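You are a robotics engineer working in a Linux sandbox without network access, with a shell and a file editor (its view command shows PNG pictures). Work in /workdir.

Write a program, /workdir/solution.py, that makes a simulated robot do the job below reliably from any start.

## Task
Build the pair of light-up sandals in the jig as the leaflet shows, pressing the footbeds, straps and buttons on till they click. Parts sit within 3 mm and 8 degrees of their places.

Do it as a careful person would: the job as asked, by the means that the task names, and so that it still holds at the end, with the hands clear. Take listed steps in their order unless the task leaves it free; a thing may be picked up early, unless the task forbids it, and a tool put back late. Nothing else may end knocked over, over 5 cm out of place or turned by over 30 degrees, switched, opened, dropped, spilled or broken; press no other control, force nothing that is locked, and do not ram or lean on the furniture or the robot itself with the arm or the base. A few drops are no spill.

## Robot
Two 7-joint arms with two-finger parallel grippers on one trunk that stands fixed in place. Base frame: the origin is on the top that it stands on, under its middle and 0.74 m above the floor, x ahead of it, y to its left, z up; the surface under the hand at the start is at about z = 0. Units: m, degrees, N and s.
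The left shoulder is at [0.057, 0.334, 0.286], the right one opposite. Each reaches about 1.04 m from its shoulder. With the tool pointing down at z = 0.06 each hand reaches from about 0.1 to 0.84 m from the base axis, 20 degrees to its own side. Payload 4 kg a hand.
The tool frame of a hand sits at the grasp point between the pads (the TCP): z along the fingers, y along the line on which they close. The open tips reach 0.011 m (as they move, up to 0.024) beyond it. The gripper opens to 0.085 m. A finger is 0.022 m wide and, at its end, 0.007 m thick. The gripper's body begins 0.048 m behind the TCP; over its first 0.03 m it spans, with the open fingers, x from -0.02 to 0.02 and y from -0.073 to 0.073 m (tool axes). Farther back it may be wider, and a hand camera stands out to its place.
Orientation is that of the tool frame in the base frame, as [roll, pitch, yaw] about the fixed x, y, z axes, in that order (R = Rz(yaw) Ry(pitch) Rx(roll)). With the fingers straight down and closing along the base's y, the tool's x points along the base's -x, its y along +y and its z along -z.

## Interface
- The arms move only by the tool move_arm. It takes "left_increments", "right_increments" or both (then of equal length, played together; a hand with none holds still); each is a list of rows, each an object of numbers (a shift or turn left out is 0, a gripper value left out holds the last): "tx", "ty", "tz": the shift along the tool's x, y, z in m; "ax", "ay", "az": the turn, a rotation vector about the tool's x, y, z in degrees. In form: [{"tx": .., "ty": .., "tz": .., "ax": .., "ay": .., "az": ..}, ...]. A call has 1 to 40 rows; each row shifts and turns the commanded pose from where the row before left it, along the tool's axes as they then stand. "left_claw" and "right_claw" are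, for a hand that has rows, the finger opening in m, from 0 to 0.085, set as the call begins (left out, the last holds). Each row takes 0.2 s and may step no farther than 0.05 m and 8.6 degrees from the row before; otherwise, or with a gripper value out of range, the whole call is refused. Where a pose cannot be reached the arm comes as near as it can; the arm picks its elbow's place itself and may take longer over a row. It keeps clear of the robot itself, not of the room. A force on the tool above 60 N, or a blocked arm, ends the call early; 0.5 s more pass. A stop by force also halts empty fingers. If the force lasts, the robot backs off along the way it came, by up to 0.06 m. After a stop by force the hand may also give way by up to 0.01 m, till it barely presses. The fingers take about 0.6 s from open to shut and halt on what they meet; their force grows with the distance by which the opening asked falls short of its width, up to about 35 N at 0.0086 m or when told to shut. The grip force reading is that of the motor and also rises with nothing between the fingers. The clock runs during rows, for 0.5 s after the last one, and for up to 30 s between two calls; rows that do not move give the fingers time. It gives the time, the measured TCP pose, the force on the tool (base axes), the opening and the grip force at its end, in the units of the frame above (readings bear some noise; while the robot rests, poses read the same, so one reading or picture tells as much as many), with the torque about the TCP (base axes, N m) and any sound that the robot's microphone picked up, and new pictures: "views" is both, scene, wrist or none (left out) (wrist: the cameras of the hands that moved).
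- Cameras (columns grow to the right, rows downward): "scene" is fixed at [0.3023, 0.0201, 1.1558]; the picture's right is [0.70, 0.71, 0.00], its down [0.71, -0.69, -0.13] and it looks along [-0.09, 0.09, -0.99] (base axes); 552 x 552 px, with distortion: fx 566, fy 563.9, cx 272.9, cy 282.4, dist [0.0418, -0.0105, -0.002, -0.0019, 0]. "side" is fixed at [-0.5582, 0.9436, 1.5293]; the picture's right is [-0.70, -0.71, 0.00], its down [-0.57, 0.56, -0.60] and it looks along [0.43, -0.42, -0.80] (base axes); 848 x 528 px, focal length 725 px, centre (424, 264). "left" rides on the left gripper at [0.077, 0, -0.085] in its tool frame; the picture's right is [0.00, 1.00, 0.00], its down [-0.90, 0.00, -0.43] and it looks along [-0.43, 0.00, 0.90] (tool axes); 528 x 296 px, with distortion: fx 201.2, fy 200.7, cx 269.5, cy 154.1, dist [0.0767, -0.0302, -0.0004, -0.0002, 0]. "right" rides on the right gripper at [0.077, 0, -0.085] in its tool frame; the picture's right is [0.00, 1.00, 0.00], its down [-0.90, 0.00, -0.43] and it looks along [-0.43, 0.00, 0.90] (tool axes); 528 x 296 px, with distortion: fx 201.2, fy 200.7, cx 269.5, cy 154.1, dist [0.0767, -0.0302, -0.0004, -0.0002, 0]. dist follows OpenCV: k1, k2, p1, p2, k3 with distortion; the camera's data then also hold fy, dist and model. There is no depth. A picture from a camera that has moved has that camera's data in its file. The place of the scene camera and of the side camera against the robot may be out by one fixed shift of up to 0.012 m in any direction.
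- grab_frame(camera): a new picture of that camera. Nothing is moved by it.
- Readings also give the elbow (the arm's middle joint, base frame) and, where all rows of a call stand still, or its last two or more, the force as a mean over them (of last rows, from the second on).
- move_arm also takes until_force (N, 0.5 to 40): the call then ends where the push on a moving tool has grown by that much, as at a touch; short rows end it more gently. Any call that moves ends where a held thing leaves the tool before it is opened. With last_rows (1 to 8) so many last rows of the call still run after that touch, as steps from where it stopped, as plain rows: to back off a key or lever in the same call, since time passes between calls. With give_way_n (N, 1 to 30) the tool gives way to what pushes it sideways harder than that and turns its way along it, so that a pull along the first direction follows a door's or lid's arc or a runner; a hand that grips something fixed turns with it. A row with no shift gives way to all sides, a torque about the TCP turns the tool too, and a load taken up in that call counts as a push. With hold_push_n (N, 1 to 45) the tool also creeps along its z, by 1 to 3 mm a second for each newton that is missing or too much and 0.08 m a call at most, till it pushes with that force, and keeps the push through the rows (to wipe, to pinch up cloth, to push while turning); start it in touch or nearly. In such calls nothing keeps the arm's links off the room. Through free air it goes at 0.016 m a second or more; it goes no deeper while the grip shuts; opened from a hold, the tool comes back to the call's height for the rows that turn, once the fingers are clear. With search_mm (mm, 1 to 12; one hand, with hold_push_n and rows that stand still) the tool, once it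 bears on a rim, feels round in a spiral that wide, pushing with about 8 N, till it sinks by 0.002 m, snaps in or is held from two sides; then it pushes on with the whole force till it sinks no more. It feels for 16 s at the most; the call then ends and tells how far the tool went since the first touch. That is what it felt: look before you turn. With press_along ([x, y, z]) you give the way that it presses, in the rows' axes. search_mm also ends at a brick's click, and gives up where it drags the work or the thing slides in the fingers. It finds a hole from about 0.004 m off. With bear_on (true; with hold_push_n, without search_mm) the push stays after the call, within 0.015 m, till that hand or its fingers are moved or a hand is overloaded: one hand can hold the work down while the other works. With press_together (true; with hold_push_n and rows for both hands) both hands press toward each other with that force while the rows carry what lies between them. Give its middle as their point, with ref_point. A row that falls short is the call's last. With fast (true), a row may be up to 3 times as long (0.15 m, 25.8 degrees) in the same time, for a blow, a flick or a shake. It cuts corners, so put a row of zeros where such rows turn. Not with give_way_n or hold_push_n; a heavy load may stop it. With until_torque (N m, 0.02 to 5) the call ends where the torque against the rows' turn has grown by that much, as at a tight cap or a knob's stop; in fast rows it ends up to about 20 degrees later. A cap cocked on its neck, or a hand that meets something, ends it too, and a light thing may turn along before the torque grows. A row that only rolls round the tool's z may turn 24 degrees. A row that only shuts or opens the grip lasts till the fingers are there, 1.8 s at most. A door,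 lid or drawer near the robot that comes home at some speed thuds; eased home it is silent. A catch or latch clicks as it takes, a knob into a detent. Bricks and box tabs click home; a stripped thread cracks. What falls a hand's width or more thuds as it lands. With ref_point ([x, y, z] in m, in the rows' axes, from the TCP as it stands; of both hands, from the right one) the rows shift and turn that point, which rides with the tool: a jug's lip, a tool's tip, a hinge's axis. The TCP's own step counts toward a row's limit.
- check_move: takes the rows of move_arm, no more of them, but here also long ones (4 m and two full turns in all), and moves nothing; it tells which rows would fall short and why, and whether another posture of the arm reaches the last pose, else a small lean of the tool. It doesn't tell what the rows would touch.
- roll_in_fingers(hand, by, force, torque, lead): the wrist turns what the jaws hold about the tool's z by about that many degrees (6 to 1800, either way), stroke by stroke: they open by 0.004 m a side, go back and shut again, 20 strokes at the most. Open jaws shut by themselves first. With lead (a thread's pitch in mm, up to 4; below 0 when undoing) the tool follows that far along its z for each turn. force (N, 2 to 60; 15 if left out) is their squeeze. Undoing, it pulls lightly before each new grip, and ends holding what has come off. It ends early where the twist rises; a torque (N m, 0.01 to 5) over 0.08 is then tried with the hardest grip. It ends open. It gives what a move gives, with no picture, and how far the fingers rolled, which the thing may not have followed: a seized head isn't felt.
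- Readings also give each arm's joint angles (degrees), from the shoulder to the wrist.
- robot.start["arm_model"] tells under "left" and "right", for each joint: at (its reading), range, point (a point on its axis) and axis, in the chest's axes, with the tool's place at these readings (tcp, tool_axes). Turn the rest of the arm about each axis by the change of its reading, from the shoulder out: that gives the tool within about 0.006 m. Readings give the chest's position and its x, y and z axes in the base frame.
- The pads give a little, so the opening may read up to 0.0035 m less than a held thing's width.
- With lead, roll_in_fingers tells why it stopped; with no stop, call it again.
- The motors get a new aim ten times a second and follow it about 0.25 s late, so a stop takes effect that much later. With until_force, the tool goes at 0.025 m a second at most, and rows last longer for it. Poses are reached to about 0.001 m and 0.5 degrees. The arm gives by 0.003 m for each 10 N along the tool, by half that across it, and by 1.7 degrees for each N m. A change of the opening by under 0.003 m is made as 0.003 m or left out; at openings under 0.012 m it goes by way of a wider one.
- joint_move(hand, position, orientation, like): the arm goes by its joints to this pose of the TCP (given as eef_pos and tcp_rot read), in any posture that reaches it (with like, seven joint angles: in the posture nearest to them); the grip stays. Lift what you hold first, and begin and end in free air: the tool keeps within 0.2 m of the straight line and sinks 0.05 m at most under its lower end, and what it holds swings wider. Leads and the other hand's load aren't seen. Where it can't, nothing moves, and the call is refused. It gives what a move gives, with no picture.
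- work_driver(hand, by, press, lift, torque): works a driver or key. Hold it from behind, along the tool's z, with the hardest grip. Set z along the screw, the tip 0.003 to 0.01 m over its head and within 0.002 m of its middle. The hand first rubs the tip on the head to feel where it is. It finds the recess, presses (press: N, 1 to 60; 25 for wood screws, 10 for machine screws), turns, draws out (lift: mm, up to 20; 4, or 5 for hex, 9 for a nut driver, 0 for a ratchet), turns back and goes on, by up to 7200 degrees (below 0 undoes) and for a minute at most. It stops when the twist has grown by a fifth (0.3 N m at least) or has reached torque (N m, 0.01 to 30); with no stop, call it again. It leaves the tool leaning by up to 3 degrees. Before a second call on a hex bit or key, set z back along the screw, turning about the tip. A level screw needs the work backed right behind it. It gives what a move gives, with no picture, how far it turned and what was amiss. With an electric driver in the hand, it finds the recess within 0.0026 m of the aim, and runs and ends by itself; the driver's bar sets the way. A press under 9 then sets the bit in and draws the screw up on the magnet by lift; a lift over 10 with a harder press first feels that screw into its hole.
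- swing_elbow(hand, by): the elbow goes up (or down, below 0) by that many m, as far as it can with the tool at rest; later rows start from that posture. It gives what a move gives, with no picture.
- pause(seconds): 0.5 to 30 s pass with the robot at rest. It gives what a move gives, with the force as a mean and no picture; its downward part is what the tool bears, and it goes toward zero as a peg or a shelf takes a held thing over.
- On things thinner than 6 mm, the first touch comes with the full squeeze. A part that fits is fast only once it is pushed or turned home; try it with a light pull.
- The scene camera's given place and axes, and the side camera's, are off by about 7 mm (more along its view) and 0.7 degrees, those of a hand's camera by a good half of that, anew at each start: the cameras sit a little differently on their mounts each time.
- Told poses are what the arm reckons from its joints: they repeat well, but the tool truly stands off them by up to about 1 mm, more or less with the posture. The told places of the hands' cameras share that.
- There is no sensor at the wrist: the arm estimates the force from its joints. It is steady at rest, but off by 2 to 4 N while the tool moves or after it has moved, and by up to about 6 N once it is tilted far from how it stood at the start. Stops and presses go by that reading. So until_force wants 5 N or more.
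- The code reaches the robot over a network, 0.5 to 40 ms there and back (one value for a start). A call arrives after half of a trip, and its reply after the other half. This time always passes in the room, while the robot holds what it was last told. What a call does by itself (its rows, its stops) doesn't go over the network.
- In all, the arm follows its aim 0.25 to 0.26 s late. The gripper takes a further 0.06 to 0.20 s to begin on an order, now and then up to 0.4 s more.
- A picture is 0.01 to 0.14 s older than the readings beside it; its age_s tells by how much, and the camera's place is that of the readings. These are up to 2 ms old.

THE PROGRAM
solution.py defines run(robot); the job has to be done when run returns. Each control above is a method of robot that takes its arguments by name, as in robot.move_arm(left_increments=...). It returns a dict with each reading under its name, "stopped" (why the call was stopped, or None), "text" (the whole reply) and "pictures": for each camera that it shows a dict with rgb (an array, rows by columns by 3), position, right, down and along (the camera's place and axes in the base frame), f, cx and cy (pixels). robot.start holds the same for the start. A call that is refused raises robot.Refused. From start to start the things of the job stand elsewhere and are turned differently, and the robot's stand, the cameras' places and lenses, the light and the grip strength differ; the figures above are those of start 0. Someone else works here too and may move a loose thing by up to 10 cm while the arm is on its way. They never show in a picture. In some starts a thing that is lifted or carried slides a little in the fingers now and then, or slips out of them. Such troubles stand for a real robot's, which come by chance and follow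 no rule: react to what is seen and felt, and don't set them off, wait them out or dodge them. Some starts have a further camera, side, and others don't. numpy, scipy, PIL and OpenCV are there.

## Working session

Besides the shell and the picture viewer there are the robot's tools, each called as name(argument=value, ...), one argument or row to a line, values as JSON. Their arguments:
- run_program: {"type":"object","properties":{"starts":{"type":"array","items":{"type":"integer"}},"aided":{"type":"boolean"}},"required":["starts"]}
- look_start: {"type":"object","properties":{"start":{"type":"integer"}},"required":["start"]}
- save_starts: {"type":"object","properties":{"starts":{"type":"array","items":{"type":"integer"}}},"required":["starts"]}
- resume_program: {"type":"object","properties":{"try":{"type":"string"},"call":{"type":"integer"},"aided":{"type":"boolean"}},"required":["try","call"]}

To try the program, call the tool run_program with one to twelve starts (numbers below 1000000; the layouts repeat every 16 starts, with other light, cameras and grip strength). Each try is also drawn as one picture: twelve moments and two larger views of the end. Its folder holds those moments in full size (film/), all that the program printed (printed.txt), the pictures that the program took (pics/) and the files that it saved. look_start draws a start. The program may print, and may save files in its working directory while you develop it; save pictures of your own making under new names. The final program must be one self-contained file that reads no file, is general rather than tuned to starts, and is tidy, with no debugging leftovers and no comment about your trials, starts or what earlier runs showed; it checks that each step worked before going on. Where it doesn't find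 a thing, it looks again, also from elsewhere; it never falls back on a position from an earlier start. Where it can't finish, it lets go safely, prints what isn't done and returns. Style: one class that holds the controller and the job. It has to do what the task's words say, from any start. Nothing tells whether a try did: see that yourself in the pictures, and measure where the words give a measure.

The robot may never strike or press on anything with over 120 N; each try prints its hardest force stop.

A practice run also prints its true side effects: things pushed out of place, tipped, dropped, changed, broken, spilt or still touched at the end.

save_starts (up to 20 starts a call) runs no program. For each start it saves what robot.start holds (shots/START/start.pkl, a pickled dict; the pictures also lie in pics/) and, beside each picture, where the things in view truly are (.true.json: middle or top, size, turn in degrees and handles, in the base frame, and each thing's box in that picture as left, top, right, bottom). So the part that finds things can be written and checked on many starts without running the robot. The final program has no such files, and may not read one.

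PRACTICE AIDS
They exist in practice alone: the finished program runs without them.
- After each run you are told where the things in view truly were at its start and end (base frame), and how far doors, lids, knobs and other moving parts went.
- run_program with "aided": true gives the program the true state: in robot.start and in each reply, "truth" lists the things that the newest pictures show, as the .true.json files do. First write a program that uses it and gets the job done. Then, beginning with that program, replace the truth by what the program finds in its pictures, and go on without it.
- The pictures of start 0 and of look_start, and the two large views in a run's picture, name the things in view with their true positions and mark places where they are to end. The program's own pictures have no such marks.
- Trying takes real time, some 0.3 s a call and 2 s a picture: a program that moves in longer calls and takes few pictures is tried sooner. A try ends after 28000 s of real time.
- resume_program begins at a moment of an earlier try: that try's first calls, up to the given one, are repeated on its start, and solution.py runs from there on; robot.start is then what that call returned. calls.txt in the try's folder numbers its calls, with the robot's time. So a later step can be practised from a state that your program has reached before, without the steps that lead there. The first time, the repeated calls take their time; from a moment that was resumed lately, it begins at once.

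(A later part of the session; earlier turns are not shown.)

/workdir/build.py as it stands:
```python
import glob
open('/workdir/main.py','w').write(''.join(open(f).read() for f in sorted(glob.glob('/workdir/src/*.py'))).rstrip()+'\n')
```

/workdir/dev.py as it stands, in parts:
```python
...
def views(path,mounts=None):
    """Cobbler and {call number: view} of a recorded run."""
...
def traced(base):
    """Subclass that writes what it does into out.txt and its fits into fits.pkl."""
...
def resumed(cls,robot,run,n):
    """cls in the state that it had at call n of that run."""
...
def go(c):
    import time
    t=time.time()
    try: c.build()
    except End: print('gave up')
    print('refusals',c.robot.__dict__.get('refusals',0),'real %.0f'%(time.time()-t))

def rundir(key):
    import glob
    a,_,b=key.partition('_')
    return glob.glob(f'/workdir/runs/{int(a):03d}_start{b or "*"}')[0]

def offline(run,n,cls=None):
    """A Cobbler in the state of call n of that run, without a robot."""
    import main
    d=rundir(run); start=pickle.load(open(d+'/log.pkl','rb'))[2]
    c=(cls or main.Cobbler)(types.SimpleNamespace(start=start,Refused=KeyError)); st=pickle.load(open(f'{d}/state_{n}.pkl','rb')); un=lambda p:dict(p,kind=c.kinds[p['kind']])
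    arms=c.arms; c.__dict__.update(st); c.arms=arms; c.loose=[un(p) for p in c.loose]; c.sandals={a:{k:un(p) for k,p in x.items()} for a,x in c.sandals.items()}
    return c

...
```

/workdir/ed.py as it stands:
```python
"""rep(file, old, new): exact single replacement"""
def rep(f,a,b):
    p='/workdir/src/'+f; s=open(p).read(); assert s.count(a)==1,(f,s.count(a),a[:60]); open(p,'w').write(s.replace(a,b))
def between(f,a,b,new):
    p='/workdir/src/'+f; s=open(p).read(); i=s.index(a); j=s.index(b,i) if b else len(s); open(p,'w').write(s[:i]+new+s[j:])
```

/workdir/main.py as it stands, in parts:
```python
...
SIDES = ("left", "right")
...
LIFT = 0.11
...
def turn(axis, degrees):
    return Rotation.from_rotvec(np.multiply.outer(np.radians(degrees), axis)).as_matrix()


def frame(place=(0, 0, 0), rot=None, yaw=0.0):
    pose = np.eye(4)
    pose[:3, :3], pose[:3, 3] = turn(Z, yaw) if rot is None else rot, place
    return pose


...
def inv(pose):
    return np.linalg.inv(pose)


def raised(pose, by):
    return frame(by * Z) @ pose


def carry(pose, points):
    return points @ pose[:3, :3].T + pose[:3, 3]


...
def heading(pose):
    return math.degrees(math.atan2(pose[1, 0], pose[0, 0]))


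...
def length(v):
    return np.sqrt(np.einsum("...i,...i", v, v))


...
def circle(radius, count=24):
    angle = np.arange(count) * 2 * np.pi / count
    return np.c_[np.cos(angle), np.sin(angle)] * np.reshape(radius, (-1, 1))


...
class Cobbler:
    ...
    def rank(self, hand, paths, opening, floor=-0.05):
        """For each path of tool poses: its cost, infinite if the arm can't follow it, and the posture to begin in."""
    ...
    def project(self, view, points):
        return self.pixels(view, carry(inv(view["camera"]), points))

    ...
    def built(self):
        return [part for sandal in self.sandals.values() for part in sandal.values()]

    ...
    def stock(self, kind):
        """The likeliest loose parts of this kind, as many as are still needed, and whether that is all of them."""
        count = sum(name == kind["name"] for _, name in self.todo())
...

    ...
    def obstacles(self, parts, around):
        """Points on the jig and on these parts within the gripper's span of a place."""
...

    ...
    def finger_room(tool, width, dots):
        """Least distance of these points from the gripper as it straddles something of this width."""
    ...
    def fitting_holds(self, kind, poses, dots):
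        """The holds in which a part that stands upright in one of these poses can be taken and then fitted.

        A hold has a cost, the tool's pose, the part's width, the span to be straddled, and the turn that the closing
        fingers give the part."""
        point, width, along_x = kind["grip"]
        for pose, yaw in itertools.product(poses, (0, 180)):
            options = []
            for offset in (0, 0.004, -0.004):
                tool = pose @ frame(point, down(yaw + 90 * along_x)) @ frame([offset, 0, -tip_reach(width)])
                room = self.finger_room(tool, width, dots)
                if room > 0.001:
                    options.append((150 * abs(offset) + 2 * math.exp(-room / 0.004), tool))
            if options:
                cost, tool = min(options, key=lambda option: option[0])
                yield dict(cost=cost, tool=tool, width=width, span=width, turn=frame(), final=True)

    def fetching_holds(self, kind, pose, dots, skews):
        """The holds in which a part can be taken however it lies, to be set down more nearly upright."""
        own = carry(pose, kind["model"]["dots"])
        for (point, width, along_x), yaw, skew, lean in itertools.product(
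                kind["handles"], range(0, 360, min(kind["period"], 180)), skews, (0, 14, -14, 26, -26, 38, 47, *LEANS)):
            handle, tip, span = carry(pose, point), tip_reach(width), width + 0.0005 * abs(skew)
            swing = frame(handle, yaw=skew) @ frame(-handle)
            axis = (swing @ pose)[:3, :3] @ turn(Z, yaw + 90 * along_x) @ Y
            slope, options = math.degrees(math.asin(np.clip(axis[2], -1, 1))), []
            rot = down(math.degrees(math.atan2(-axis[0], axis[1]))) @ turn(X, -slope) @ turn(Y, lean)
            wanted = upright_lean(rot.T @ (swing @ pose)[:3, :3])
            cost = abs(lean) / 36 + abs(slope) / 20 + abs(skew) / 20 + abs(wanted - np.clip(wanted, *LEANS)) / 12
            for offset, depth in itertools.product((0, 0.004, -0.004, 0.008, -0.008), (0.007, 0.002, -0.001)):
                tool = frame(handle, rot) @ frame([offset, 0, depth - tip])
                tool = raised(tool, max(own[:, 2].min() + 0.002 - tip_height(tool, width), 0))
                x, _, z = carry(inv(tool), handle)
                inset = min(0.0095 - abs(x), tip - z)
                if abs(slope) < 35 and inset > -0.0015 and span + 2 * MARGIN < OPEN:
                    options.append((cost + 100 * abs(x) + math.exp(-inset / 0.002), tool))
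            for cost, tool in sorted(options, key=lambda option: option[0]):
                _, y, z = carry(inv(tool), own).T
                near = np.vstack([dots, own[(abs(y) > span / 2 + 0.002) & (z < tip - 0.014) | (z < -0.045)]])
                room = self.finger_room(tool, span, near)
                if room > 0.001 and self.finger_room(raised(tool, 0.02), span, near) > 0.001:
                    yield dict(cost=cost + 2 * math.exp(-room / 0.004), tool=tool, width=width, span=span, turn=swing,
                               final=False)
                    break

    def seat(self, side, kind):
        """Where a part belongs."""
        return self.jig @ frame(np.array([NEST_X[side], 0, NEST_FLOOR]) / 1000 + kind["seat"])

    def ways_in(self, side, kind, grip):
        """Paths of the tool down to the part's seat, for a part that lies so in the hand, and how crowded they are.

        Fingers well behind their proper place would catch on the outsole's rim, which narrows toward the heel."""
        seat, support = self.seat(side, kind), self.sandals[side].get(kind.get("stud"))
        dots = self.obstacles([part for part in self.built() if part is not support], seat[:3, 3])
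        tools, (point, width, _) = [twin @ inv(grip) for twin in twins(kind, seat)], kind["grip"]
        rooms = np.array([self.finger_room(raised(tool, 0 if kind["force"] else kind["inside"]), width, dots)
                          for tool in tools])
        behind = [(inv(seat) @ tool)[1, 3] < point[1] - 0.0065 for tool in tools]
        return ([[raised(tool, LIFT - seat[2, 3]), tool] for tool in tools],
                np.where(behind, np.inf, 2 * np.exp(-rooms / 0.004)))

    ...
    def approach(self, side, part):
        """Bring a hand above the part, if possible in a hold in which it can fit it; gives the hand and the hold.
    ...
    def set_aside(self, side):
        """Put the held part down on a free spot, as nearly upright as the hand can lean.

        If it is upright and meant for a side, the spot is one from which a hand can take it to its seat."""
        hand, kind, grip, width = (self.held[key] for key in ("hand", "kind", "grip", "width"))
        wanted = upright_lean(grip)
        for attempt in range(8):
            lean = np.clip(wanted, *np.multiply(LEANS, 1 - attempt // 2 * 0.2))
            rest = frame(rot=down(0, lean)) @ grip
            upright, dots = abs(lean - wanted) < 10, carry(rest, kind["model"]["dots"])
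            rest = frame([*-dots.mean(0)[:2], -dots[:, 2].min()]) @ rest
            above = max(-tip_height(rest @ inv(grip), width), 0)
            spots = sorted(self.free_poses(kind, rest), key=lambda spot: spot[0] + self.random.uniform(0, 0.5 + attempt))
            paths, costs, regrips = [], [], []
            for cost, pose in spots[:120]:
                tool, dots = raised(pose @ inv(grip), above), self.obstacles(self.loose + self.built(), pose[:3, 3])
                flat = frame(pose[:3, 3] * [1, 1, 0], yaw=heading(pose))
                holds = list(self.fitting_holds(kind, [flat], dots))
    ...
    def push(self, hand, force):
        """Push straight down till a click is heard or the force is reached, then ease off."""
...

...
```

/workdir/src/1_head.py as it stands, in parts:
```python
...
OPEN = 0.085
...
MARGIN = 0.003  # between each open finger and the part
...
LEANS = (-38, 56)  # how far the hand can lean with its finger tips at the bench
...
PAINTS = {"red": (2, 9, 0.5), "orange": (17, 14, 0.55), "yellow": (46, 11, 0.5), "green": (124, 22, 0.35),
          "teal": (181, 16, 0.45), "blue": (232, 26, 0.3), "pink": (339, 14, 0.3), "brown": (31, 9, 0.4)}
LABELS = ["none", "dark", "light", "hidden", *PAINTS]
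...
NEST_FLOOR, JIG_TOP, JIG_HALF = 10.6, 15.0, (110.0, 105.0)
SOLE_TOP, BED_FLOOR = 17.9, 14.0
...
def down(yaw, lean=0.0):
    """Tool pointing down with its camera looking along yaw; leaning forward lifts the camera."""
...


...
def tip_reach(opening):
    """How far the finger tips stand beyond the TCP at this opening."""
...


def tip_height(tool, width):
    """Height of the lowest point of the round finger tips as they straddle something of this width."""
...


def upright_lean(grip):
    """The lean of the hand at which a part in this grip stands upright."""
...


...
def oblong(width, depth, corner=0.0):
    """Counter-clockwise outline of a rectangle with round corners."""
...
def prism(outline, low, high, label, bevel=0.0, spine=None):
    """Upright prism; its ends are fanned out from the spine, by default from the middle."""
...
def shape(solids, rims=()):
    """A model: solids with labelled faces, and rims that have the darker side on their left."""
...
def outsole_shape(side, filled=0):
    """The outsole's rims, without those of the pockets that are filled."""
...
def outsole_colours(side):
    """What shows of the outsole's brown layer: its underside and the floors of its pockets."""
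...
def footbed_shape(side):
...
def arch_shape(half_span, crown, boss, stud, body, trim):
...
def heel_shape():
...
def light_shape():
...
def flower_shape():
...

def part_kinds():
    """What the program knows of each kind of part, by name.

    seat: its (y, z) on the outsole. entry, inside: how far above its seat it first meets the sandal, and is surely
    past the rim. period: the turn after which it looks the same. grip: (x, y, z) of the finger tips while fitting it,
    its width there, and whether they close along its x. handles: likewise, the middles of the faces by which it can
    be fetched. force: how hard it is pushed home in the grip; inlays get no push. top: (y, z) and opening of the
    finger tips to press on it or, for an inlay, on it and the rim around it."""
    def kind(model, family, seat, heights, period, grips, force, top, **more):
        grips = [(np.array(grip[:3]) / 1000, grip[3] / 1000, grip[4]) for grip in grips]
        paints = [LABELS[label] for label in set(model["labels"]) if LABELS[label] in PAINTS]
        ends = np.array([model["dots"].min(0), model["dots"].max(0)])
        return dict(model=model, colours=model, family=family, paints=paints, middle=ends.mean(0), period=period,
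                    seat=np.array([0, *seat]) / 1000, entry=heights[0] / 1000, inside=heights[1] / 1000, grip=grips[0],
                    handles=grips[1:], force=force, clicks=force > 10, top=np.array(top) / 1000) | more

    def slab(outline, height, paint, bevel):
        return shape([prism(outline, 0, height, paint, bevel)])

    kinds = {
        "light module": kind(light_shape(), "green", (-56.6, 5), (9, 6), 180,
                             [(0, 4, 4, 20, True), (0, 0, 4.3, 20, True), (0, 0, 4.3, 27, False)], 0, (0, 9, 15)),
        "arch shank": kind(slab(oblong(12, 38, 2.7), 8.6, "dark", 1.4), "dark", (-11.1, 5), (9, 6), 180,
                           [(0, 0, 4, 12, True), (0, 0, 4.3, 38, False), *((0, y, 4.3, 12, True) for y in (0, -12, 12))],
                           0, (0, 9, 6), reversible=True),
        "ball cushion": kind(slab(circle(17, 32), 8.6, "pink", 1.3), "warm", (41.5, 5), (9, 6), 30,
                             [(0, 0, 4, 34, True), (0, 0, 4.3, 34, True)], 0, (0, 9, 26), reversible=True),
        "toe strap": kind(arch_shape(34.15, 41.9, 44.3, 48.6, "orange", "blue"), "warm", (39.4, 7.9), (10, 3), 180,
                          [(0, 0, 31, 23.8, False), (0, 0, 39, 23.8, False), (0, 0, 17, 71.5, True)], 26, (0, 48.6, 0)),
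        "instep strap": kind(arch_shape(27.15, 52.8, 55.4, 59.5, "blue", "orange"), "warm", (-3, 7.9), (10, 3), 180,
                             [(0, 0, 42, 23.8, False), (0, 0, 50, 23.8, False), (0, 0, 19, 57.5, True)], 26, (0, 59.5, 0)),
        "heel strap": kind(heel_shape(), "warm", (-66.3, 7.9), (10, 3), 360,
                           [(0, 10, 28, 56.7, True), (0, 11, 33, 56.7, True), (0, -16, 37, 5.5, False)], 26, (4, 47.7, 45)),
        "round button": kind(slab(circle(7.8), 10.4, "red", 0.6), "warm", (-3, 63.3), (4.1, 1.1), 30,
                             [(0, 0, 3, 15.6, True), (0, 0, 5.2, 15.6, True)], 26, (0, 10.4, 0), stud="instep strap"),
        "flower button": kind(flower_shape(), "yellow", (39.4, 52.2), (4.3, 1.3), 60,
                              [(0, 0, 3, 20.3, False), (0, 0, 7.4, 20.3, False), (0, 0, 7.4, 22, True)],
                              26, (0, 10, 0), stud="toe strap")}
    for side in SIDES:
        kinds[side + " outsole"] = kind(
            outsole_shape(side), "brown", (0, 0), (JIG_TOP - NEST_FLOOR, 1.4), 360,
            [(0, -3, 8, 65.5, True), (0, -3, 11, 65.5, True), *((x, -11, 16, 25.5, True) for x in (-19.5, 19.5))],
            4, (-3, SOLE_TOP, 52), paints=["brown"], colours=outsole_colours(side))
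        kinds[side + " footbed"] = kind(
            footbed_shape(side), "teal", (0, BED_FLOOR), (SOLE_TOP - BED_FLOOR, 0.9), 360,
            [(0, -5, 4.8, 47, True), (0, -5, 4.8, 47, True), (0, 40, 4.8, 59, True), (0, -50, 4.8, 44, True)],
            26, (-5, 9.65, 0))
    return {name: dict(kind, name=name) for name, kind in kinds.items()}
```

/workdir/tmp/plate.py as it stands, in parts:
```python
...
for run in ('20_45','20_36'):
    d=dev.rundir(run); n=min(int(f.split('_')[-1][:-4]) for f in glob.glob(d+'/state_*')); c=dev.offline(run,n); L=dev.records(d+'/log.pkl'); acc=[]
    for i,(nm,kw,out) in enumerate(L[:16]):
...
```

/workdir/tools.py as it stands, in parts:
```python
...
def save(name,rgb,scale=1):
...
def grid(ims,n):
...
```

```bash
cd /workdir; ls runs/020_start49 | head -20; cat > tmp/why.py <<'E'
import sys,dev,main,numpy as np,time
from main import *
c=dev.offline(sys.argv[1],int(sys.argv[2])); kind=c.kinds[sys.argv[3]]
print('jig',c.jig[:2,3],heading(c.jig))
for part in c.stock(kind)[0]:
    pose=part['pose']; print('part',pose[:2,3],heading(pose),'rel',carry(inv(c.jig),pose[:3,3]))
    dots=c.obstacles([o for o in c.loose+c.built() if o is not part],pose[:3,3])
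    for o in c.loose:
        if length((o['pose']-pose)[:2,3])<0.2: print('   near',o['kind']['name'],((o['pose']-pose)[:2,3]*1e3).round())
    for label,D in (('real',dots),('none',dots[:0])):
      for var in ('plain','skew','roll15','roll28'):
        if var.startswith('roll'):
            a=int(var[4:]); H=[(frame(h['tool'][:3,3],turn(np.cross(h['tool'][:3,1],Z),s)@h['tool'][:3,:3]),h['span']) for h in c.fetching_holds(kind,pose,D,[0]) for s in (a,-a)]
        else: H=[(h['tool'],h['span']) for h in c.fetching_holds(kind,pose,D,[0] if var=='plain' else [18,-18,32,-32])]
        print(label,var,len(H))
        for hand in SIDES:
            if H:
                k=c.rank(hand,[[raised(t,LIFT),t] for t,_ in H],np.array([w for _,w in H])+0.006)[0]
                for i in np.flatnonzero(np.isfinite(k)): print('     ',hand,'%.1f'%k[i],'span %.0f'%(H[i][1]*1e3),'y',H[i][0][:3,1].round(2),'z',H[i][0][:3,2].round(2))
E
./py tmp/why.py 20_49 496 'toe strap'
```

```text
calls.txt
film
film.png
fits.pkl
log.pkl
out.txt
pics
printed.txt
solution.py
state_147.pkl
state_199.pkl
state_247.pkl
state_275.pkl
state_324.pkl
state_374.pkl
state_404.pkl
state_434.pkl
state_463.pkl
state_496.pkl
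state_52.pkl
jig [0.28 0.07] -90.09360646993166
part [ 0.19 -0.5 ] 15.84896590764473 rel [ 0.57 -0.09 -0.  ]
   near toe strap [0. 0.]
   near flower button [132. 131.]
   near heel strap [ -9. 145.]
real plain 34
real skew 72
      left 0.8 span 40 y [-0.74  0.67 -0.  ] z [-0.49 -0.54 -0.68]
      left 1.0 span 40 y [-0.74  0.67 -0.  ] z [-0.56 -0.61 -0.56]
      right 2.7 span 33 y [-0.56  0.83 -0.  ] z [-0.51 -0.34 -0.79]
      right 1.8 span 33 y [-0.56  0.83 -0.  ] z [-0.61 -0.41 -0.68]
      right 1.3 span 33 y [-0.56  0.83 -0.  ] z [-0.69 -0.46 -0.56]
      right 1.4 span 40 y [-0.74  0.67 -0.  ] z [-0.41 -0.46 -0.79]
      right 1.2 span 40 y [-0.74  0.67 -0.  ] z [-0.49 -0.54 -0.68]
      right 1.4 span 40 y [-0.74  0.67 -0.  ] z [-0.56 -0.61 -0.56]
      right 2.5 span 33 y [ 0.56 -0.83  0.  ] z [-0.51 -0.34 -0.79]
      right 1.1 span 40 y [ 0.74 -0.67  0.  ] z [-0.41 -0.46 -0.79]
real roll15 68
      left 3.0 span 72 y [-0.93 -0.26  0.26] z [-0.1  -0.49 -0.87]
      left 0.7 span 72 y [-0.93 -0.26  0.26] z [-0.03 -0.65 -0.76]
      left 1.6 span 72 y [-0.93 -0.26  0.26] z [ 0.03 -0.75 -0.66]
      left 1.8 span 72 y [ 0.93  0.26 -0.26] z [-0.1  -0.49 -0.87]
real roll28 68
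      left 1.8 span 24 y [-0.24  0.85 -0.47] z [-0.11 -0.5  -0.86]
      left 1.5 span 24 y [-0.24  0.85 -0.47] z [-0.31 -0.53 -0.79]
      left 1.8 span 24 y [-0.24  0.85 -0.47] z [-0.49 -0.52 -0.7 ]
      left 1.8 span 24 y [ 0.24 -0.85  0.47] z [-0.11 -0.5  -0.86]
      left 1.6 span 24 y [ 0.24 -0.85  0.47] z [-0.31 -0.53 -0.79]
      left 1.9 span 24 y [ 0.24 -0.85  0.47] z [-0.49 -0.52 -0.7 ]
      left 1.6 span 72 y [-0.85 -0.24  0.47] z [-0.29 -0.54 -0.79]
      left 0.5 span 72 y [-0.85 -0.24  0.47] z [-0.19 -0.69 -0.7 ]
      left 0.7 span 72 y [-0.85 -0.24  0.47] z [-0.11 -0.79 -0.6 ]
      left 0.9 span 72 y [ 0.85  0.24 -0.47] z [-0.29 -0.54 -0.79]
      right 1.5 span 24 y [-0.24  0.85 -0.47] z [-0.49 -0.52 -0.7 ]
      right 1.4 span 24 y [-0.24  0.85 -0.47] z [-0.62 -0.51 -0.6 ]
      right 1.6 span 24 y [-0.24  0.85 -0.47] z [-0.73 -0.48 -0.49]
      right 1.4 span 24 y [ 0.24 -0.85  0.47] z [-0.49 -0.52 -0.7 ]
none plain 36
none skew 72
      left 0.8 span 40 y [-0.74  0.67 -0.  ] z [-0.49 -0.54 -0.68]
      left 1.0 span 40 y [-0.74  0.67 -0.  ] z [-0.56 -0.61 -0.56]
      right 2.7 span 33 y [-0.56  0.83 -0.  ] z [-0.51 -0.34 -0.79]
      right 1.8 span 33 y [-0.56  0.83 -0.  ] z [-0.61 -0.41 -0.68]
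      right 1.3 span 33 y [-0.56  0.83 -0.  ] z [-0.69 -0.46 -0.56]
      right 1.4 span 40 y [-0.74  0.67 -0.  ] z [-0.41 -0.46 -0.79]
      right 1.2 span 40 y [-0.74  0.67 -0.  ] z [-0.49 -0.54 -0.68]
      right 1.4 span 40 y [-0.74  0.67 -0.  ] z [-0.56 -0.61 -0.56]
      right 2.5 span 33 y [ 0.56 -0.83  0.  ] z [-0.51 -0.34 -0.79]
      right 1.1 span 40 y [ 0.74 -0.67  0.  ] z [-0.41 -0.46 -0.79]
none roll15 72
      left 3.0 span 72 y [-0.93 -0.26  0.26] z [-0.1  -0.49 -0.87]
      left 0.7 span 72 y [-0.93 -0.26  0.26] z [-0.03 -0.65 -0.76]
      left 1.6 span 72 y [-0.93 -0.26  0.26] z [ 0.03 -0.75 -0.66]
      left 2.3 span 72 y [-0.93 -0.26  0.26] z [ 0.09 -0.84 -0.54]
      left 1.8 span 72 y [ 0.93  0.26 -0.26] z [-0.1  -0.49 -0.87]
      left 1.8 span 72 y [ 0.93  0.26 -0.26] z [-0.03 -0.65 -0.76]
none roll28 72
      left 1.8 span 24 y [-0.24  0.85 -0.47] z [-0.11 -0.5  -0.86]
      left 1.5 span 24 y [-0.24  0.85 -0.47] z [-0.31 -0.53 -0.79]
      left 1.8 span 24 y [-0.24  0.85 -0.47] z [-0.49 -0.52 -0.7 ]
      left 1.8 span 24 y [ 0.24 -0.85  0.47] z [-0.11 -0.5  -0.86]
      left 1.6 span 24 y [ 0.24 -0.85  0.47] z [-0.31 -0.53 -0.79]
      left 1.9 span 24 y [ 0.24 -0.85  0.47] z [-0.49 -0.52 -0.7 ]
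      left 1.6 span 72 y [-0.85 -0.24  0.47] z [-0.29 -0.54 -0.79]
      left 0.5 span 72 y [-0.85 -0.24  0.47] z [-0.19 -0.69 -0.7 ]
      left 0.6 span 72 y [-0.85 -0.24  0.47] z [-0.11 -0.79 -0.6 ]
      left 0.6 span 72 y [-0.85 -0.24  0.47] z [-0.03 -0.87 -0.49]
      left 0.9 span 72 y [ 0.85  0.24 -0.47] z [-0.29 -0.54 -0.79]
      left 0.7 span 72 y [ 0.85  0.24 -0.47] z [-0.19 -0.69 -0.7 ]
      right 1.5 span 24 y [-0.24  0.85 -0.47] z [-0.49 -0.52 -0.7 ]
      right 1.4 span 24 y [-0.24  0.85 -0.47] z [-0.62 -0.51 -0.6 ]
      right 1.6 span 24 y [-0.24  0.85 -0.47] z [-0.73 -0.48 -0.49]
      right 1.4 span 24 y [ 0.24 -0.85  0.47] z [-0.49 -0.52 -0.7 ]
```

look_start(
  start=49,
)

```text
time: 0.0
left_eef_pos: [0.4935, 0.2275, 0.3098]
left_tcp_rot: [-180.0, 0.0, 180.0]
left_contact_force: [0.0, 0.0, 0.0]
left_wrist_torque: [0.0, 0.0, 0.0]
left_gripper_width: 0.0853
left_finger_force: 0.1
left_joint angles: [-26.3, 34.2, -69.5, 81.2, 31.9, 86.1, 138.2]
left_elbow: [0.2629, 0.4411, 0.637]
right_eef_pos: [0.4298, -0.1628, 0.2908]
right_tcp_rot: [179.9, 0.0, 180.0]
right_contact_force: [0.0, 0.0, 0.0]
right_wrist_torque: [0.0, 0.0, 0.0]
right_gripper_width: 0.0853
right_finger_force: 0.0
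right_joint angles: [-8.2, 19.9, -44.4, 91.5, 14.3, 74.4, 141.6]
right_elbow: [0.196, -0.357, 0.683]
chest position: [-0.0001, -0.0001, 0.2858]
chest axes: [[1.0, 0.0, 0.0], [0.0, 1.0, 0.0], [0.0, 0.0, 1.0]]
pictures: runs/021_start49/pics/000_scene.png, runs/021_start49/pics/000_right.png, runs/021_start49/pics/000_left.png, runs/021_start49/pics/000_side.png
```

View /workdir/runs/021_start49/pics/000_side.png

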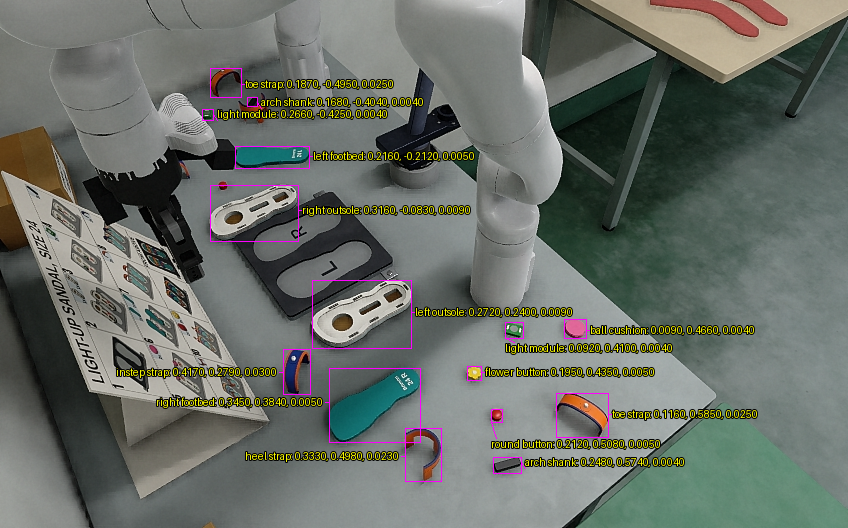

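View /workdir/runs/021_start49/pics/000_scene.png

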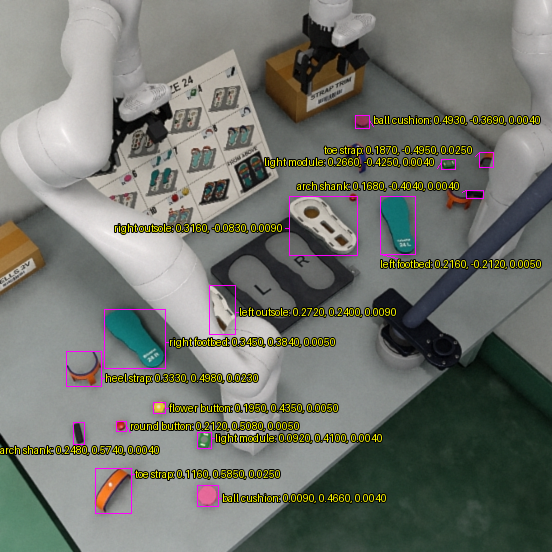

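```bash
cd /workdir; cat > tmp/wall.py <<'E'
import sys,dev,main,numpy as np,cv2,tools
from main import *
c0=dev.offline(sys.argv[1],int(sys.argv[2])); c,V,L=dev.views(dev.rundir(sys.argv[1])+'/log.pkl',c0.mount); ims=[]
for n in [n for n in V if n>=int(sys.argv[3])][:int(sys.argv[4])]:
    v=V[n]; im=cv2.resize(v['rgb'].clip(0,255).astype(np.uint8),None,fx=1.5,fy=1.5)
    for a,col in ((0.615,(255,0,0)),(0.64,(0,255,0)),(0.665,(0,0,255))):
        P=carry(c0.jig,np.c_[np.full(60,a),np.linspace(-0.35,0.3,60),np.zeros(60)]); P=P[carry(inv(v['camera']),P)[:,2]>0.03]
        for p in c.project(v,P): cv2.circle(im,tuple(int(x) for x in np.clip(p*1.5,-999,2000)),1,col,-1)
    cv2.putText(im,str(n),(5,15),0,0.5,(255,255,0)); ims.append(im)
tools.save('a',tools.grid(ims,2))
E
./py tmp/wall.py 20_49 496 499 6
```

```text
(no output)
```

View /workdir/tmp/a.png

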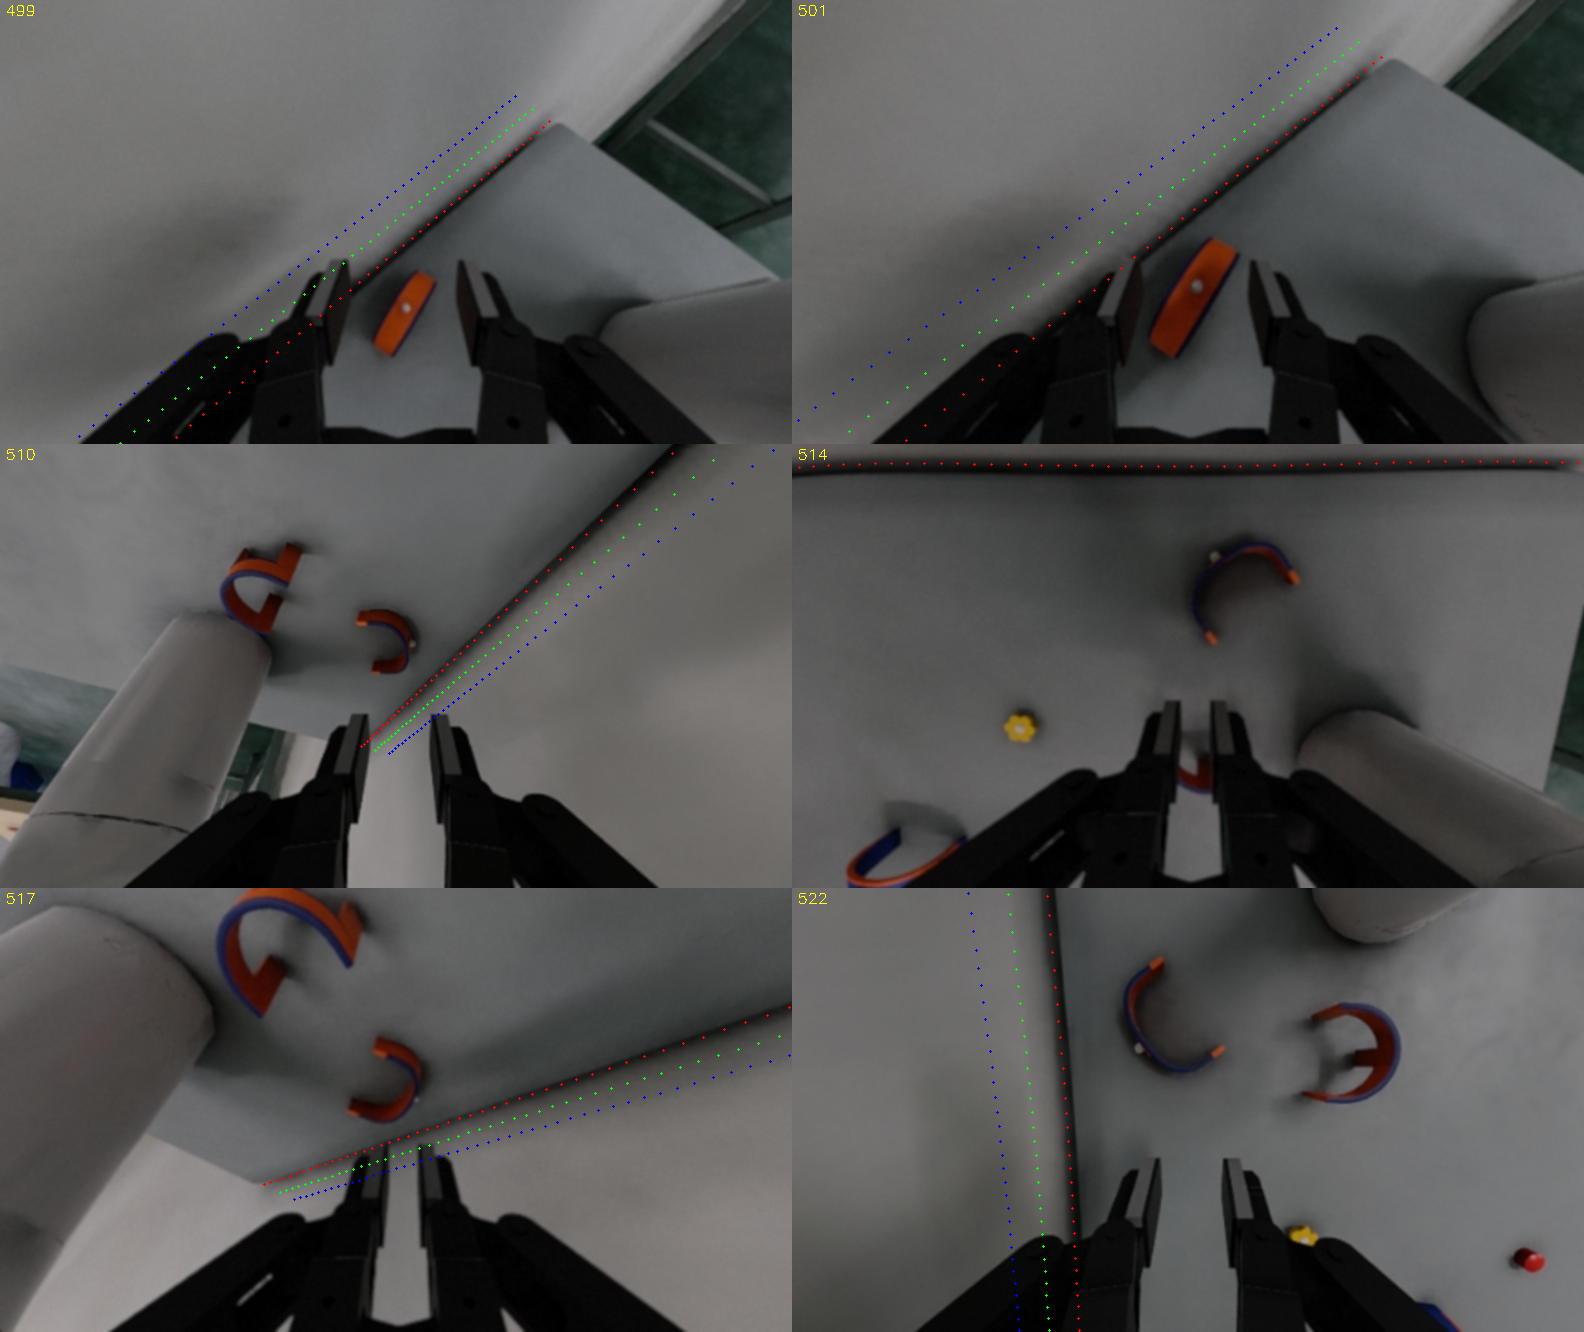

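```bash
cd /workdir; cat > tmp/e.py <<'E'
import sys; sys.path.insert(0,'/workdir')
from ed import *
between('1_head.py','def part_kinds():',None,'''def part_kinds():
    """What the program knows of each kind of part, by name.

    seat: its (y, z) on the outsole. entry, inside: how far above its seat it first meets the sandal, and is surely
    past the rim. period: the turn after which it looks the same. grip: where the finger tips are while they fit it.
    handles: the middles of the faces by which it can be fetched. force: how hard it is pushed home in the grip; inlays
    get no push. top: (y, z) and opening of the finger tips to press on it or, for an inlay, on it and its rim."""
    def kind(model, family, seat, heights, period, grips, force, top, **more):
        grips = [handle(*grip) for grip in grips]
        paints = [LABELS[label] for label in set(model["labels"]) if LABELS[label] in PAINTS]
        ends = np.array([model["dots"].min(0), model["dots"].max(0)])
        return dict(model=model, colours=model, family=family, paints=paints, middle=ends.mean(0), period=period,
                    seat=np.array([0, *seat]) / 1000, entry=heights[0] / 1000, inside=heights[1] / 1000, grip=grips[0],
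                    handles=grips[1:], force=force, clicks=force > 10, top=np.array(top) / 1000) | more

    def handle(x, y, z, width, angle, depth=20):
        """A point, the part's width there, the closing line's angle with y, and how far below it the tips may go."""
        return np.array([x, y, z]) / 1000, width / 1000, angle, depth / 1000

    def slab(outline, height, paint, bevel):
        return shape([prism(outline, 0, height, paint, bevel)])

    def arch(half_span, crown, boss, stud, body, trim, y):
        grips = [(0, 0, crown - 10.8, 23.8, 0), (0, 0, crown - 2.8, 23.8, 0), (0, 0, 18, 2 * half_span + 3.2, 90),
                 *((x, 0, 9, 3.6, 90) for x in (-half_span, half_span)),
                 *((0, 0, boss + 2.1, 6.1, angle, 1.8) for angle in range(30, 180, 30))]
        model = arch_shape(half_span, crown, boss, stud, body, trim)
        return kind(model, "warm", (y, 7.9), (10, 3), 180, grips, 26, (0, stud, 0))

    heel_wall = [(*(turn(Z, angle) @ [0, -26, 37] + 10 * Y), 5.5, angle) for angle in range(-60, 61, 30)]
    kinds = {
        "light module": kind(light_shape(), "green", (-56.6, 5), (9, 6), 180,
                             [(0, 4, 4, 20, 90), (0, 0, 4.3, 20, 90), (0, 0, 4.3, 27, 0)], 0, (0, 9, 15)),
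        "arch shank": kind(slab(oblong(12, 38, 2.7), 8.6, "dark", 1.4), "dark", (-11.1, 5), (9, 6), 180,
                           [(0, 0, 4, 12, 90), (0, 0, 4.3, 38, 0), *((0, y, 4.3, 12, 90) for y in (0, -12, 12))],
                           0, (0, 9, 6), reversible=True),
        "ball cushion": kind(slab(circle(17, 32), 8.6, "pink", 1.3), "warm", (41.5, 5), (9, 6), 30,
                             [(0, 0, 4, 34, 90), (0, 0, 4.3, 34, 90)], 0, (0, 9, 26), reversible=True),
        "toe strap": arch(34.15, 41.9, 44.3, 48.6, "orange", "blue", 39.4),
        "instep strap": arch(27.15, 52.8, 55.4, 59.5, "blue", "orange", -3),
        "heel strap": kind(heel_shape(), "warm", (-66.3, 7.9), (10, 3), 360,
                           [(0, 10, 28, 56.7, 90), (0, 11, 33, 56.7, 90), *heel_wall], 26, (4, 47.7, 45)),
        "round button": kind(slab(circle(7.8), 10.4, "red", 0.6), "warm", (-3, 63.3), (4.1, 1.1), 30,
                             [(0, 0, 3, 15.6, 90), (0, 0, 5.2, 15.6, 90)], 26, (0, 10.4, 0), stud="instep strap"),
        "flower button": kind(flower_shape(), "yellow", (39.4, 52.2), (4.3, 1.3), 60,
                              [(0, 0, 3, 20.3, 0), (0, 0, 7.4, 20.3, 0), (0, 0, 7.4, 22, 90)],
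                              26, (0, 10, 0), stud="toe strap")}
    for side in SIDES:
        kinds[side + " outsole"] = kind(
            outsole_shape(side), "brown", (0, 0), (JIG_TOP - NEST_FLOOR, 1.4), 360,
            [(0, -3, 8, 65.5, 90), (0, -3, 11, 65.5, 90), *((x, -11, 16, 25.5, 90) for x in (-19.5, 19.5))],
            4, (-3, SOLE_TOP, 52), paints=["brown"], colours=outsole_colours(side))
        kinds[side + " footbed"] = kind(
            footbed_shape(side), "teal", (0, BED_FLOOR), (SOLE_TOP - BED_FLOOR, 0.9), 360,
            [(0, -5, 4.8, 47, 90), (0, -5, 4.8, 47, 90), (0, 40, 4.8, 59, 90), (0, -50, 4.8, 44, 90)],
            26, (-5, 9.65, 0))
    return {name: dict(kind, name=name) for name, kind in kinds.items()}


''')
rep('6_pick.py','point, width, along_x = kind["grip"]','point, width, angle, _ = kind["grip"]')
rep('6_pick.py','down(yaw + 90 * along_x)) @ frame([offset, 0, -tip_reach(width)])','down(yaw + angle)) @ frame([offset, 0, -tip_reach(width)])')
rep('6_pick.py','tools, (point, width, _) = [twin','tools, (point, width, *_) = [twin')
between('6_pick.py','        own = carry(pose, kind["model"]["dots"])\n        for (point','    def seat','''        own = carry(pose, kind["model"]["dots"])
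        for (point, width, angle, deepest), yaw, skew, lean in itertools.product(
                kind["handles"], range(0, 360, min(kind["period"], 180)), skews, (0, 14, -14, 26, -26, 38, 47, *LEANS)):
            handle, tip, span = carry(pose, point), tip_reach(width), width + 0.0005 * abs(skew)
            swing, floor = frame(handle, yaw=skew) @ frame(-handle), max(own[:, 2].min() + 0.002, handle[2] - deepest)
            axis = (swing @ pose)[:3, :3] @ turn(Z, yaw + angle) @ Y
            slope, options = math.degrees(math.asin(np.clip(axis[2], -1, 1))), []
            if abs(slope) > 35 or span + 2 * MARGIN > OPEN or skew and np.ptp(own[:, 2]) > 0.03:
                continue
            rot = down(math.degrees(math.atan2(-axis[0], axis[1]))) @ turn(X, -slope) @ turn(Y, lean)
            wanted = upright_lean(rot.T @ (swing @ pose)[:3, :3])
            cost = abs(lean) / 36 + (abs(slope) + abs(skew)) / 20 + abs(wanted - np.clip(wanted, *LEANS)) / 12
            for offset, depth in itertools.product((0, 0.004, -0.004, 0.008, -0.008), (0.007, 0.002, -0.001)):
                tool = frame(handle, rot) @ frame([offset, 0, depth - tip])
                tool = raised(tool, max(floor - tip_height(tool, width), 0))
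                x, _, z = carry(inv(tool), handle)
                inset = 0.0047 - math.hypot(max(abs(x) - 0.0058, 0), max(z - tip + 0.0047, 0))
                if inset > -0.001:
                    options.append((cost + 0.004 / deepest + 100 * abs(x) + 2 * math.exp(-inset / 0.002), tool))
            for cost, tool in sorted(options, key=lambda option: option[0]):
                _, y, z = carry(inv(tool), own).T
                high = z < tip - 0.014 if width > 0.008 else own[:, 2] > tip_height(tool, width)
                near = np.vstack([dots, own[(abs(y) > span / 2 + 0.002) & high | (z < -0.045)]])
                room = self.finger_room(tool, span, near)
                if room > 0.001 and self.finger_room(raised(tool, 0.02), span, near) > 0.001:
                    yield dict(cost=cost + 2 * math.exp(-room / 0.004), tool=tool, width=width, span=span, turn=swing,
                               final=False)
                    break

''')
rep('6_pick.py','upright, dots = abs(lean - wanted) < 10, carry(rest, kind["model"]["dots"])','upright, dots = rest[2, 2] > 0.985, carry(rest, kind["model"]["dots"])')
E
python3 tmp/e.py && python3 build.py; cat > tmp/appr.py <<'E'
import sys,dev,main,numpy as np,time
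from main import *
for run,n,side,name in (('20_49',496,'right','toe strap'),('19_33',481,'left','toe strap'),('19_28',650,'right','heel strap')):
    c=dev.offline(run,n); kind=c.kinds[name]
    def travel(hand,tool,posture):
        print('  travel',hand,tool[:3,3].round(3),np.degrees(posture).round(0)); return True
    c.travel=travel; c.move=lambda *a,**k:None
    for part in c.stock(kind)[0]:
        t=time.time()
        try:
            hand,hold=c.approach(side,part); print(run,name,part['pose'][:2,3].round(3),hand,'final',hold['final'],'w',hold['width'],'z',hold['tool'][:3,2],'tip',tip_height(hold['tool'],hold['width']).round(4),'skew %.0f'%heading(hold['turn']),'t%.1f'%(time.time()-t))
        except RuntimeError as e: print(run,name,part['pose'][:2,3].round(3),e)
E
./py tmp/appr.py; cat wrap_normal.py
```

```text
  travel left [ 0.19 -0.49  0.18] [ 74.  58.   0.  48. -27.  43.  44.]
20_49 toe strap [ 0.19 -0.5 ] left final False w 0.0060999999999999995 z [-0.15 -0.6  -0.79] tip 0.0446 skew 0 t0.4
  travel left [ 0.19 -0.49  0.18] [ 74.  58.   0.  48. -27.  43.  44.]
19_33 toe strap [ 0.19 -0.5 ] left final False w 0.0060999999999999995 z [-0.15 -0.6  -0.79] tip 0.0446 skew 0 t0.5
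  travel right [ 0.23 -0.45  0.17] [ -8.  13.   0. 130.  21.  58.  30.]
19_28 heel strap [ 0.23 -0.47] right final False w 0.0055 z [-0.35 -0.27 -0.9 ] tip 0.0337 skew 0 t0.4
import sys; sys.path.insert(0,'/workdir')
from main import *
import dev
def run(robot):
    dev.go(dev.traced(Cobbler)(dev.Recorder(robot)))
```

```bash
cd /workdir; cat collect.py | head -70; cat > solution.py <<'E'
import sys; sys.path.insert(0,'/workdir')
from main import *
import dev,os
def run(robot):
    print(os.getcwd())
    class C(dev.traced(Cobbler)):
        def todo(s): return [t for t in super().todo() if 'toe' in t[1]]
    dev.go(dev.resumed(C,robot,'20_49',496))
E
sed -n 490,500p runs/020_start49/calls.txt | cut -c1-200
```

```text
"""Survey, then drop some parts and take pictures of them."""
import pickle, numpy as np, dev
from main import *
class Collect(Cobbler):
    def build(s):
        s.prepare()
        s.w('surveyed',len(s.loose))
        pack=lambda p:dict(p,kind=p['kind']['name'])
        def snap():
            st={k:getattr(s,k) for k in dev.STATE}; st.update(loose=[pack(p) for p in s.loose],sandals={a:{n:pack(p) for n,p in d.items()} for a,d in s.sandals.items()})
            pickle.dump(st,open(f'state_{s.robot.n}.pkl','wb'))
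        snap()
        print('survey: call',s.robot.n,'t %.0f'%s.reading['time'],'loose',len(s.loose),'missing',[n for n,k in s.kinds.items() if not s.stock(k)[1]])
        rng=np.random.default_rng(int(abs(s.jig[0,3]*1e7)))
        names=list(rng.permutation(list(s.kinds)))[:5]; drops=[]
        for name in names:
            kind=s.kinds[name]
            try:
                s.get_clear(); s.shunned=[]; s.fallen=False
                if not s.stock(kind)[0]: continue
                s.pick('left',s.stock(kind)[0][0]); hand=s.held['hand']
                spots=sorted(s.free_poses(kind,np.eye(4)),key=lambda x:x[0]+rng.uniform(0,1))[:10]
                places=[p[:3,3] for _,p in spots]
                if rng.uniform()<0.3 and 'sole' not in name: places=[carry(s.jig,np.r_[rng.uniform(-0.1,0.1,2),0]) for _ in range(10)]
                lean=rng.choice([0,60,100,125],p=[0.15,0.2,0.3,0.35])
                paths=[[frame(p+[0,0,0.11+0.06*(lean>90)],down(y,lean))] for p in places for y in range(0,360,45)]
                costs,starts=s.rank(hand,paths,s.opening(hand),0.03)
                ok=s.reach([hand],[[frame(p[0][:3,3]+[0,0,0.03],down(heading(p[0])+180,min(lean,50)))] for p in paths],np.where(np.isfinite(costs),costs,99))
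                if not ok: s.set_aside(None); continue
                i=ok[1]; place=paths[i][0][:3,3]
                if np.isfinite(costs[i]) and lean>50:
                    high=raised(paths[i][0],0.08); s.move(hand,raised(s.aim[hand],0.08)); s.move(hand,high); s.move(hand,paths[i][0])
                back=frame(place+[0,0,0.12],down(heading(paths[i][0])+180,min(lean,40))) if lean<90 else frame(place+[0,0,0.15],paths[i][0][:3,:3]@turn(Y,40-lean))
                s.held=None; s.move(hand,claw=OPEN,rest=4); s.move(hand,raised(s.aim[hand],0.08)); s.move(hand,back)
                s.vantage(SIDES,place*[1,1,0],0.29,0); first=s.robot.n
                target=place*[1,1,0]; b=rng.uniform(0,360)
                calls=[first]
                for k in range(3):
                    if s.vantage(SIDES,target,0.21,b+120*k,-25) is not None: calls.append(s.robot.n)
                snap(); drops.append(dict(name=name,place=place,calls=calls,state=s.robot.n,lean=lean)); pickle.dump(drops,open('drops.pkl','wb'))
            except RuntimeError as e: s.note(name,e)
        print('drops',len(drops))
490 844.3 s move_arm
491 845.0 s move_arm
492 845.7 s move_arm
493 846.6 s move_arm
494 848.0 s move_arm
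495 849.9 s move_arm
496 855.1 s joint_move
497 856.4 s move_arm
498 856.4 s grab_frame
499 860.6 s move_arm
500 860.6 s grab_frame
```

resume_program(
  try="020_start49",
  call=496,
  aided=true,
)

```text
start 49: the program ran to its end; ended at 1051 s after 120 calls; force stops 0; side effects: none; picture: runs/022_start49/film.png
truly, at the start (base frame, m): left outsole middle [0.272, 0.24, 0.009], turned -92.0 degrees; light module middle [0.092, 0.41, 0.004], turned -144.0 degrees; arch shank middle [0.248, 0.574, 0.004], turned -110.0 degrees; ball cushion middle [0.009, 0.466, 0.004], turned -24.0 degrees; right outsole middle [0.316, -0.083, 0.009], turned -91.0 degrees; light module middle [0.266, -0.425, 0.004], turned -28.0 degrees; arch shank middle [0.168, -0.404, 0.004], turned -49.0 degrees; ball cushion middle [0.493, -0.369, 0.004], turned 133.0 degrees; left footbed middle [0.216, -0.212, 0.005], turned -123.0 degrees; toe strap middle [0.116, 0.585, 0.025], turned 108.0 degrees; flower button middle [0.195, 0.435, 0.005], turned -122.0 degrees; instep strap middle [0.417, 0.279, 0.03], turned 43.0 degrees; round button middle [0.212, 0.508, 0.005], turned -42.0 degrees; heel strap middle [0.333, 0.498, 0.023], turned -97.0 degrees; right footbed middle [0.345, 0.384, 0.005], turned -89.0 degrees; toe strap middle [0.187, -0.495, 0.025], turned -164.0 degrees
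truly, at the end (base frame, m): left outsole middle [0.277, 0.123, 0.019], turned -90.0 degrees; light module middle [0.22, 0.123, 0.019], turned -89.0 degrees; arch shank middle [0.265, 0.123, 0.019], turned 91.0 degrees; ball cushion middle [0.318, 0.124, 0.019], turned -99.0 degrees; right outsole middle [0.277, 0.016, 0.019], turned -90.0 degrees; light module middle [0.22, 0.016, 0.019], turned -90.0 degrees; arch shank middle [0.265, 0.017, 0.019], turned 90.0 degrees; left footbed middle [0.277, 0.123, 0.029], turned -90.0 degrees; toe strap middle [0.316, 0.124, 0.045], turned -90.0 degrees; flower button middle [0.195, 0.435, 0.005], turned -122.0 degrees; instep strap middle [0.417, 0.279, 0.03], turned 43.0 degrees; round button middle [0.212, 0.508, 0.005], turned -42.0 degrees; heel strap middle [0.333, 0.498, 0.023], turned -97.0 degrees; right footbed middle [0.277, 0.016, 0.029], turned -90.0 degrees; toe strap middle [0.316, 0.016, 0.044], turned -91.0 degrees; flower button middle [0.32, -0.363, 0.005], turned 52.0 degrees
/workdir/runs/022_start49
[864 s] #502 toe strap for the right sandal: it isn't where it was
[902 s] #519 toe strap for the right sandal: the fingers didn't get hold of it
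[1051 s] #616 both sandals are built
refusals 0 real 214
```

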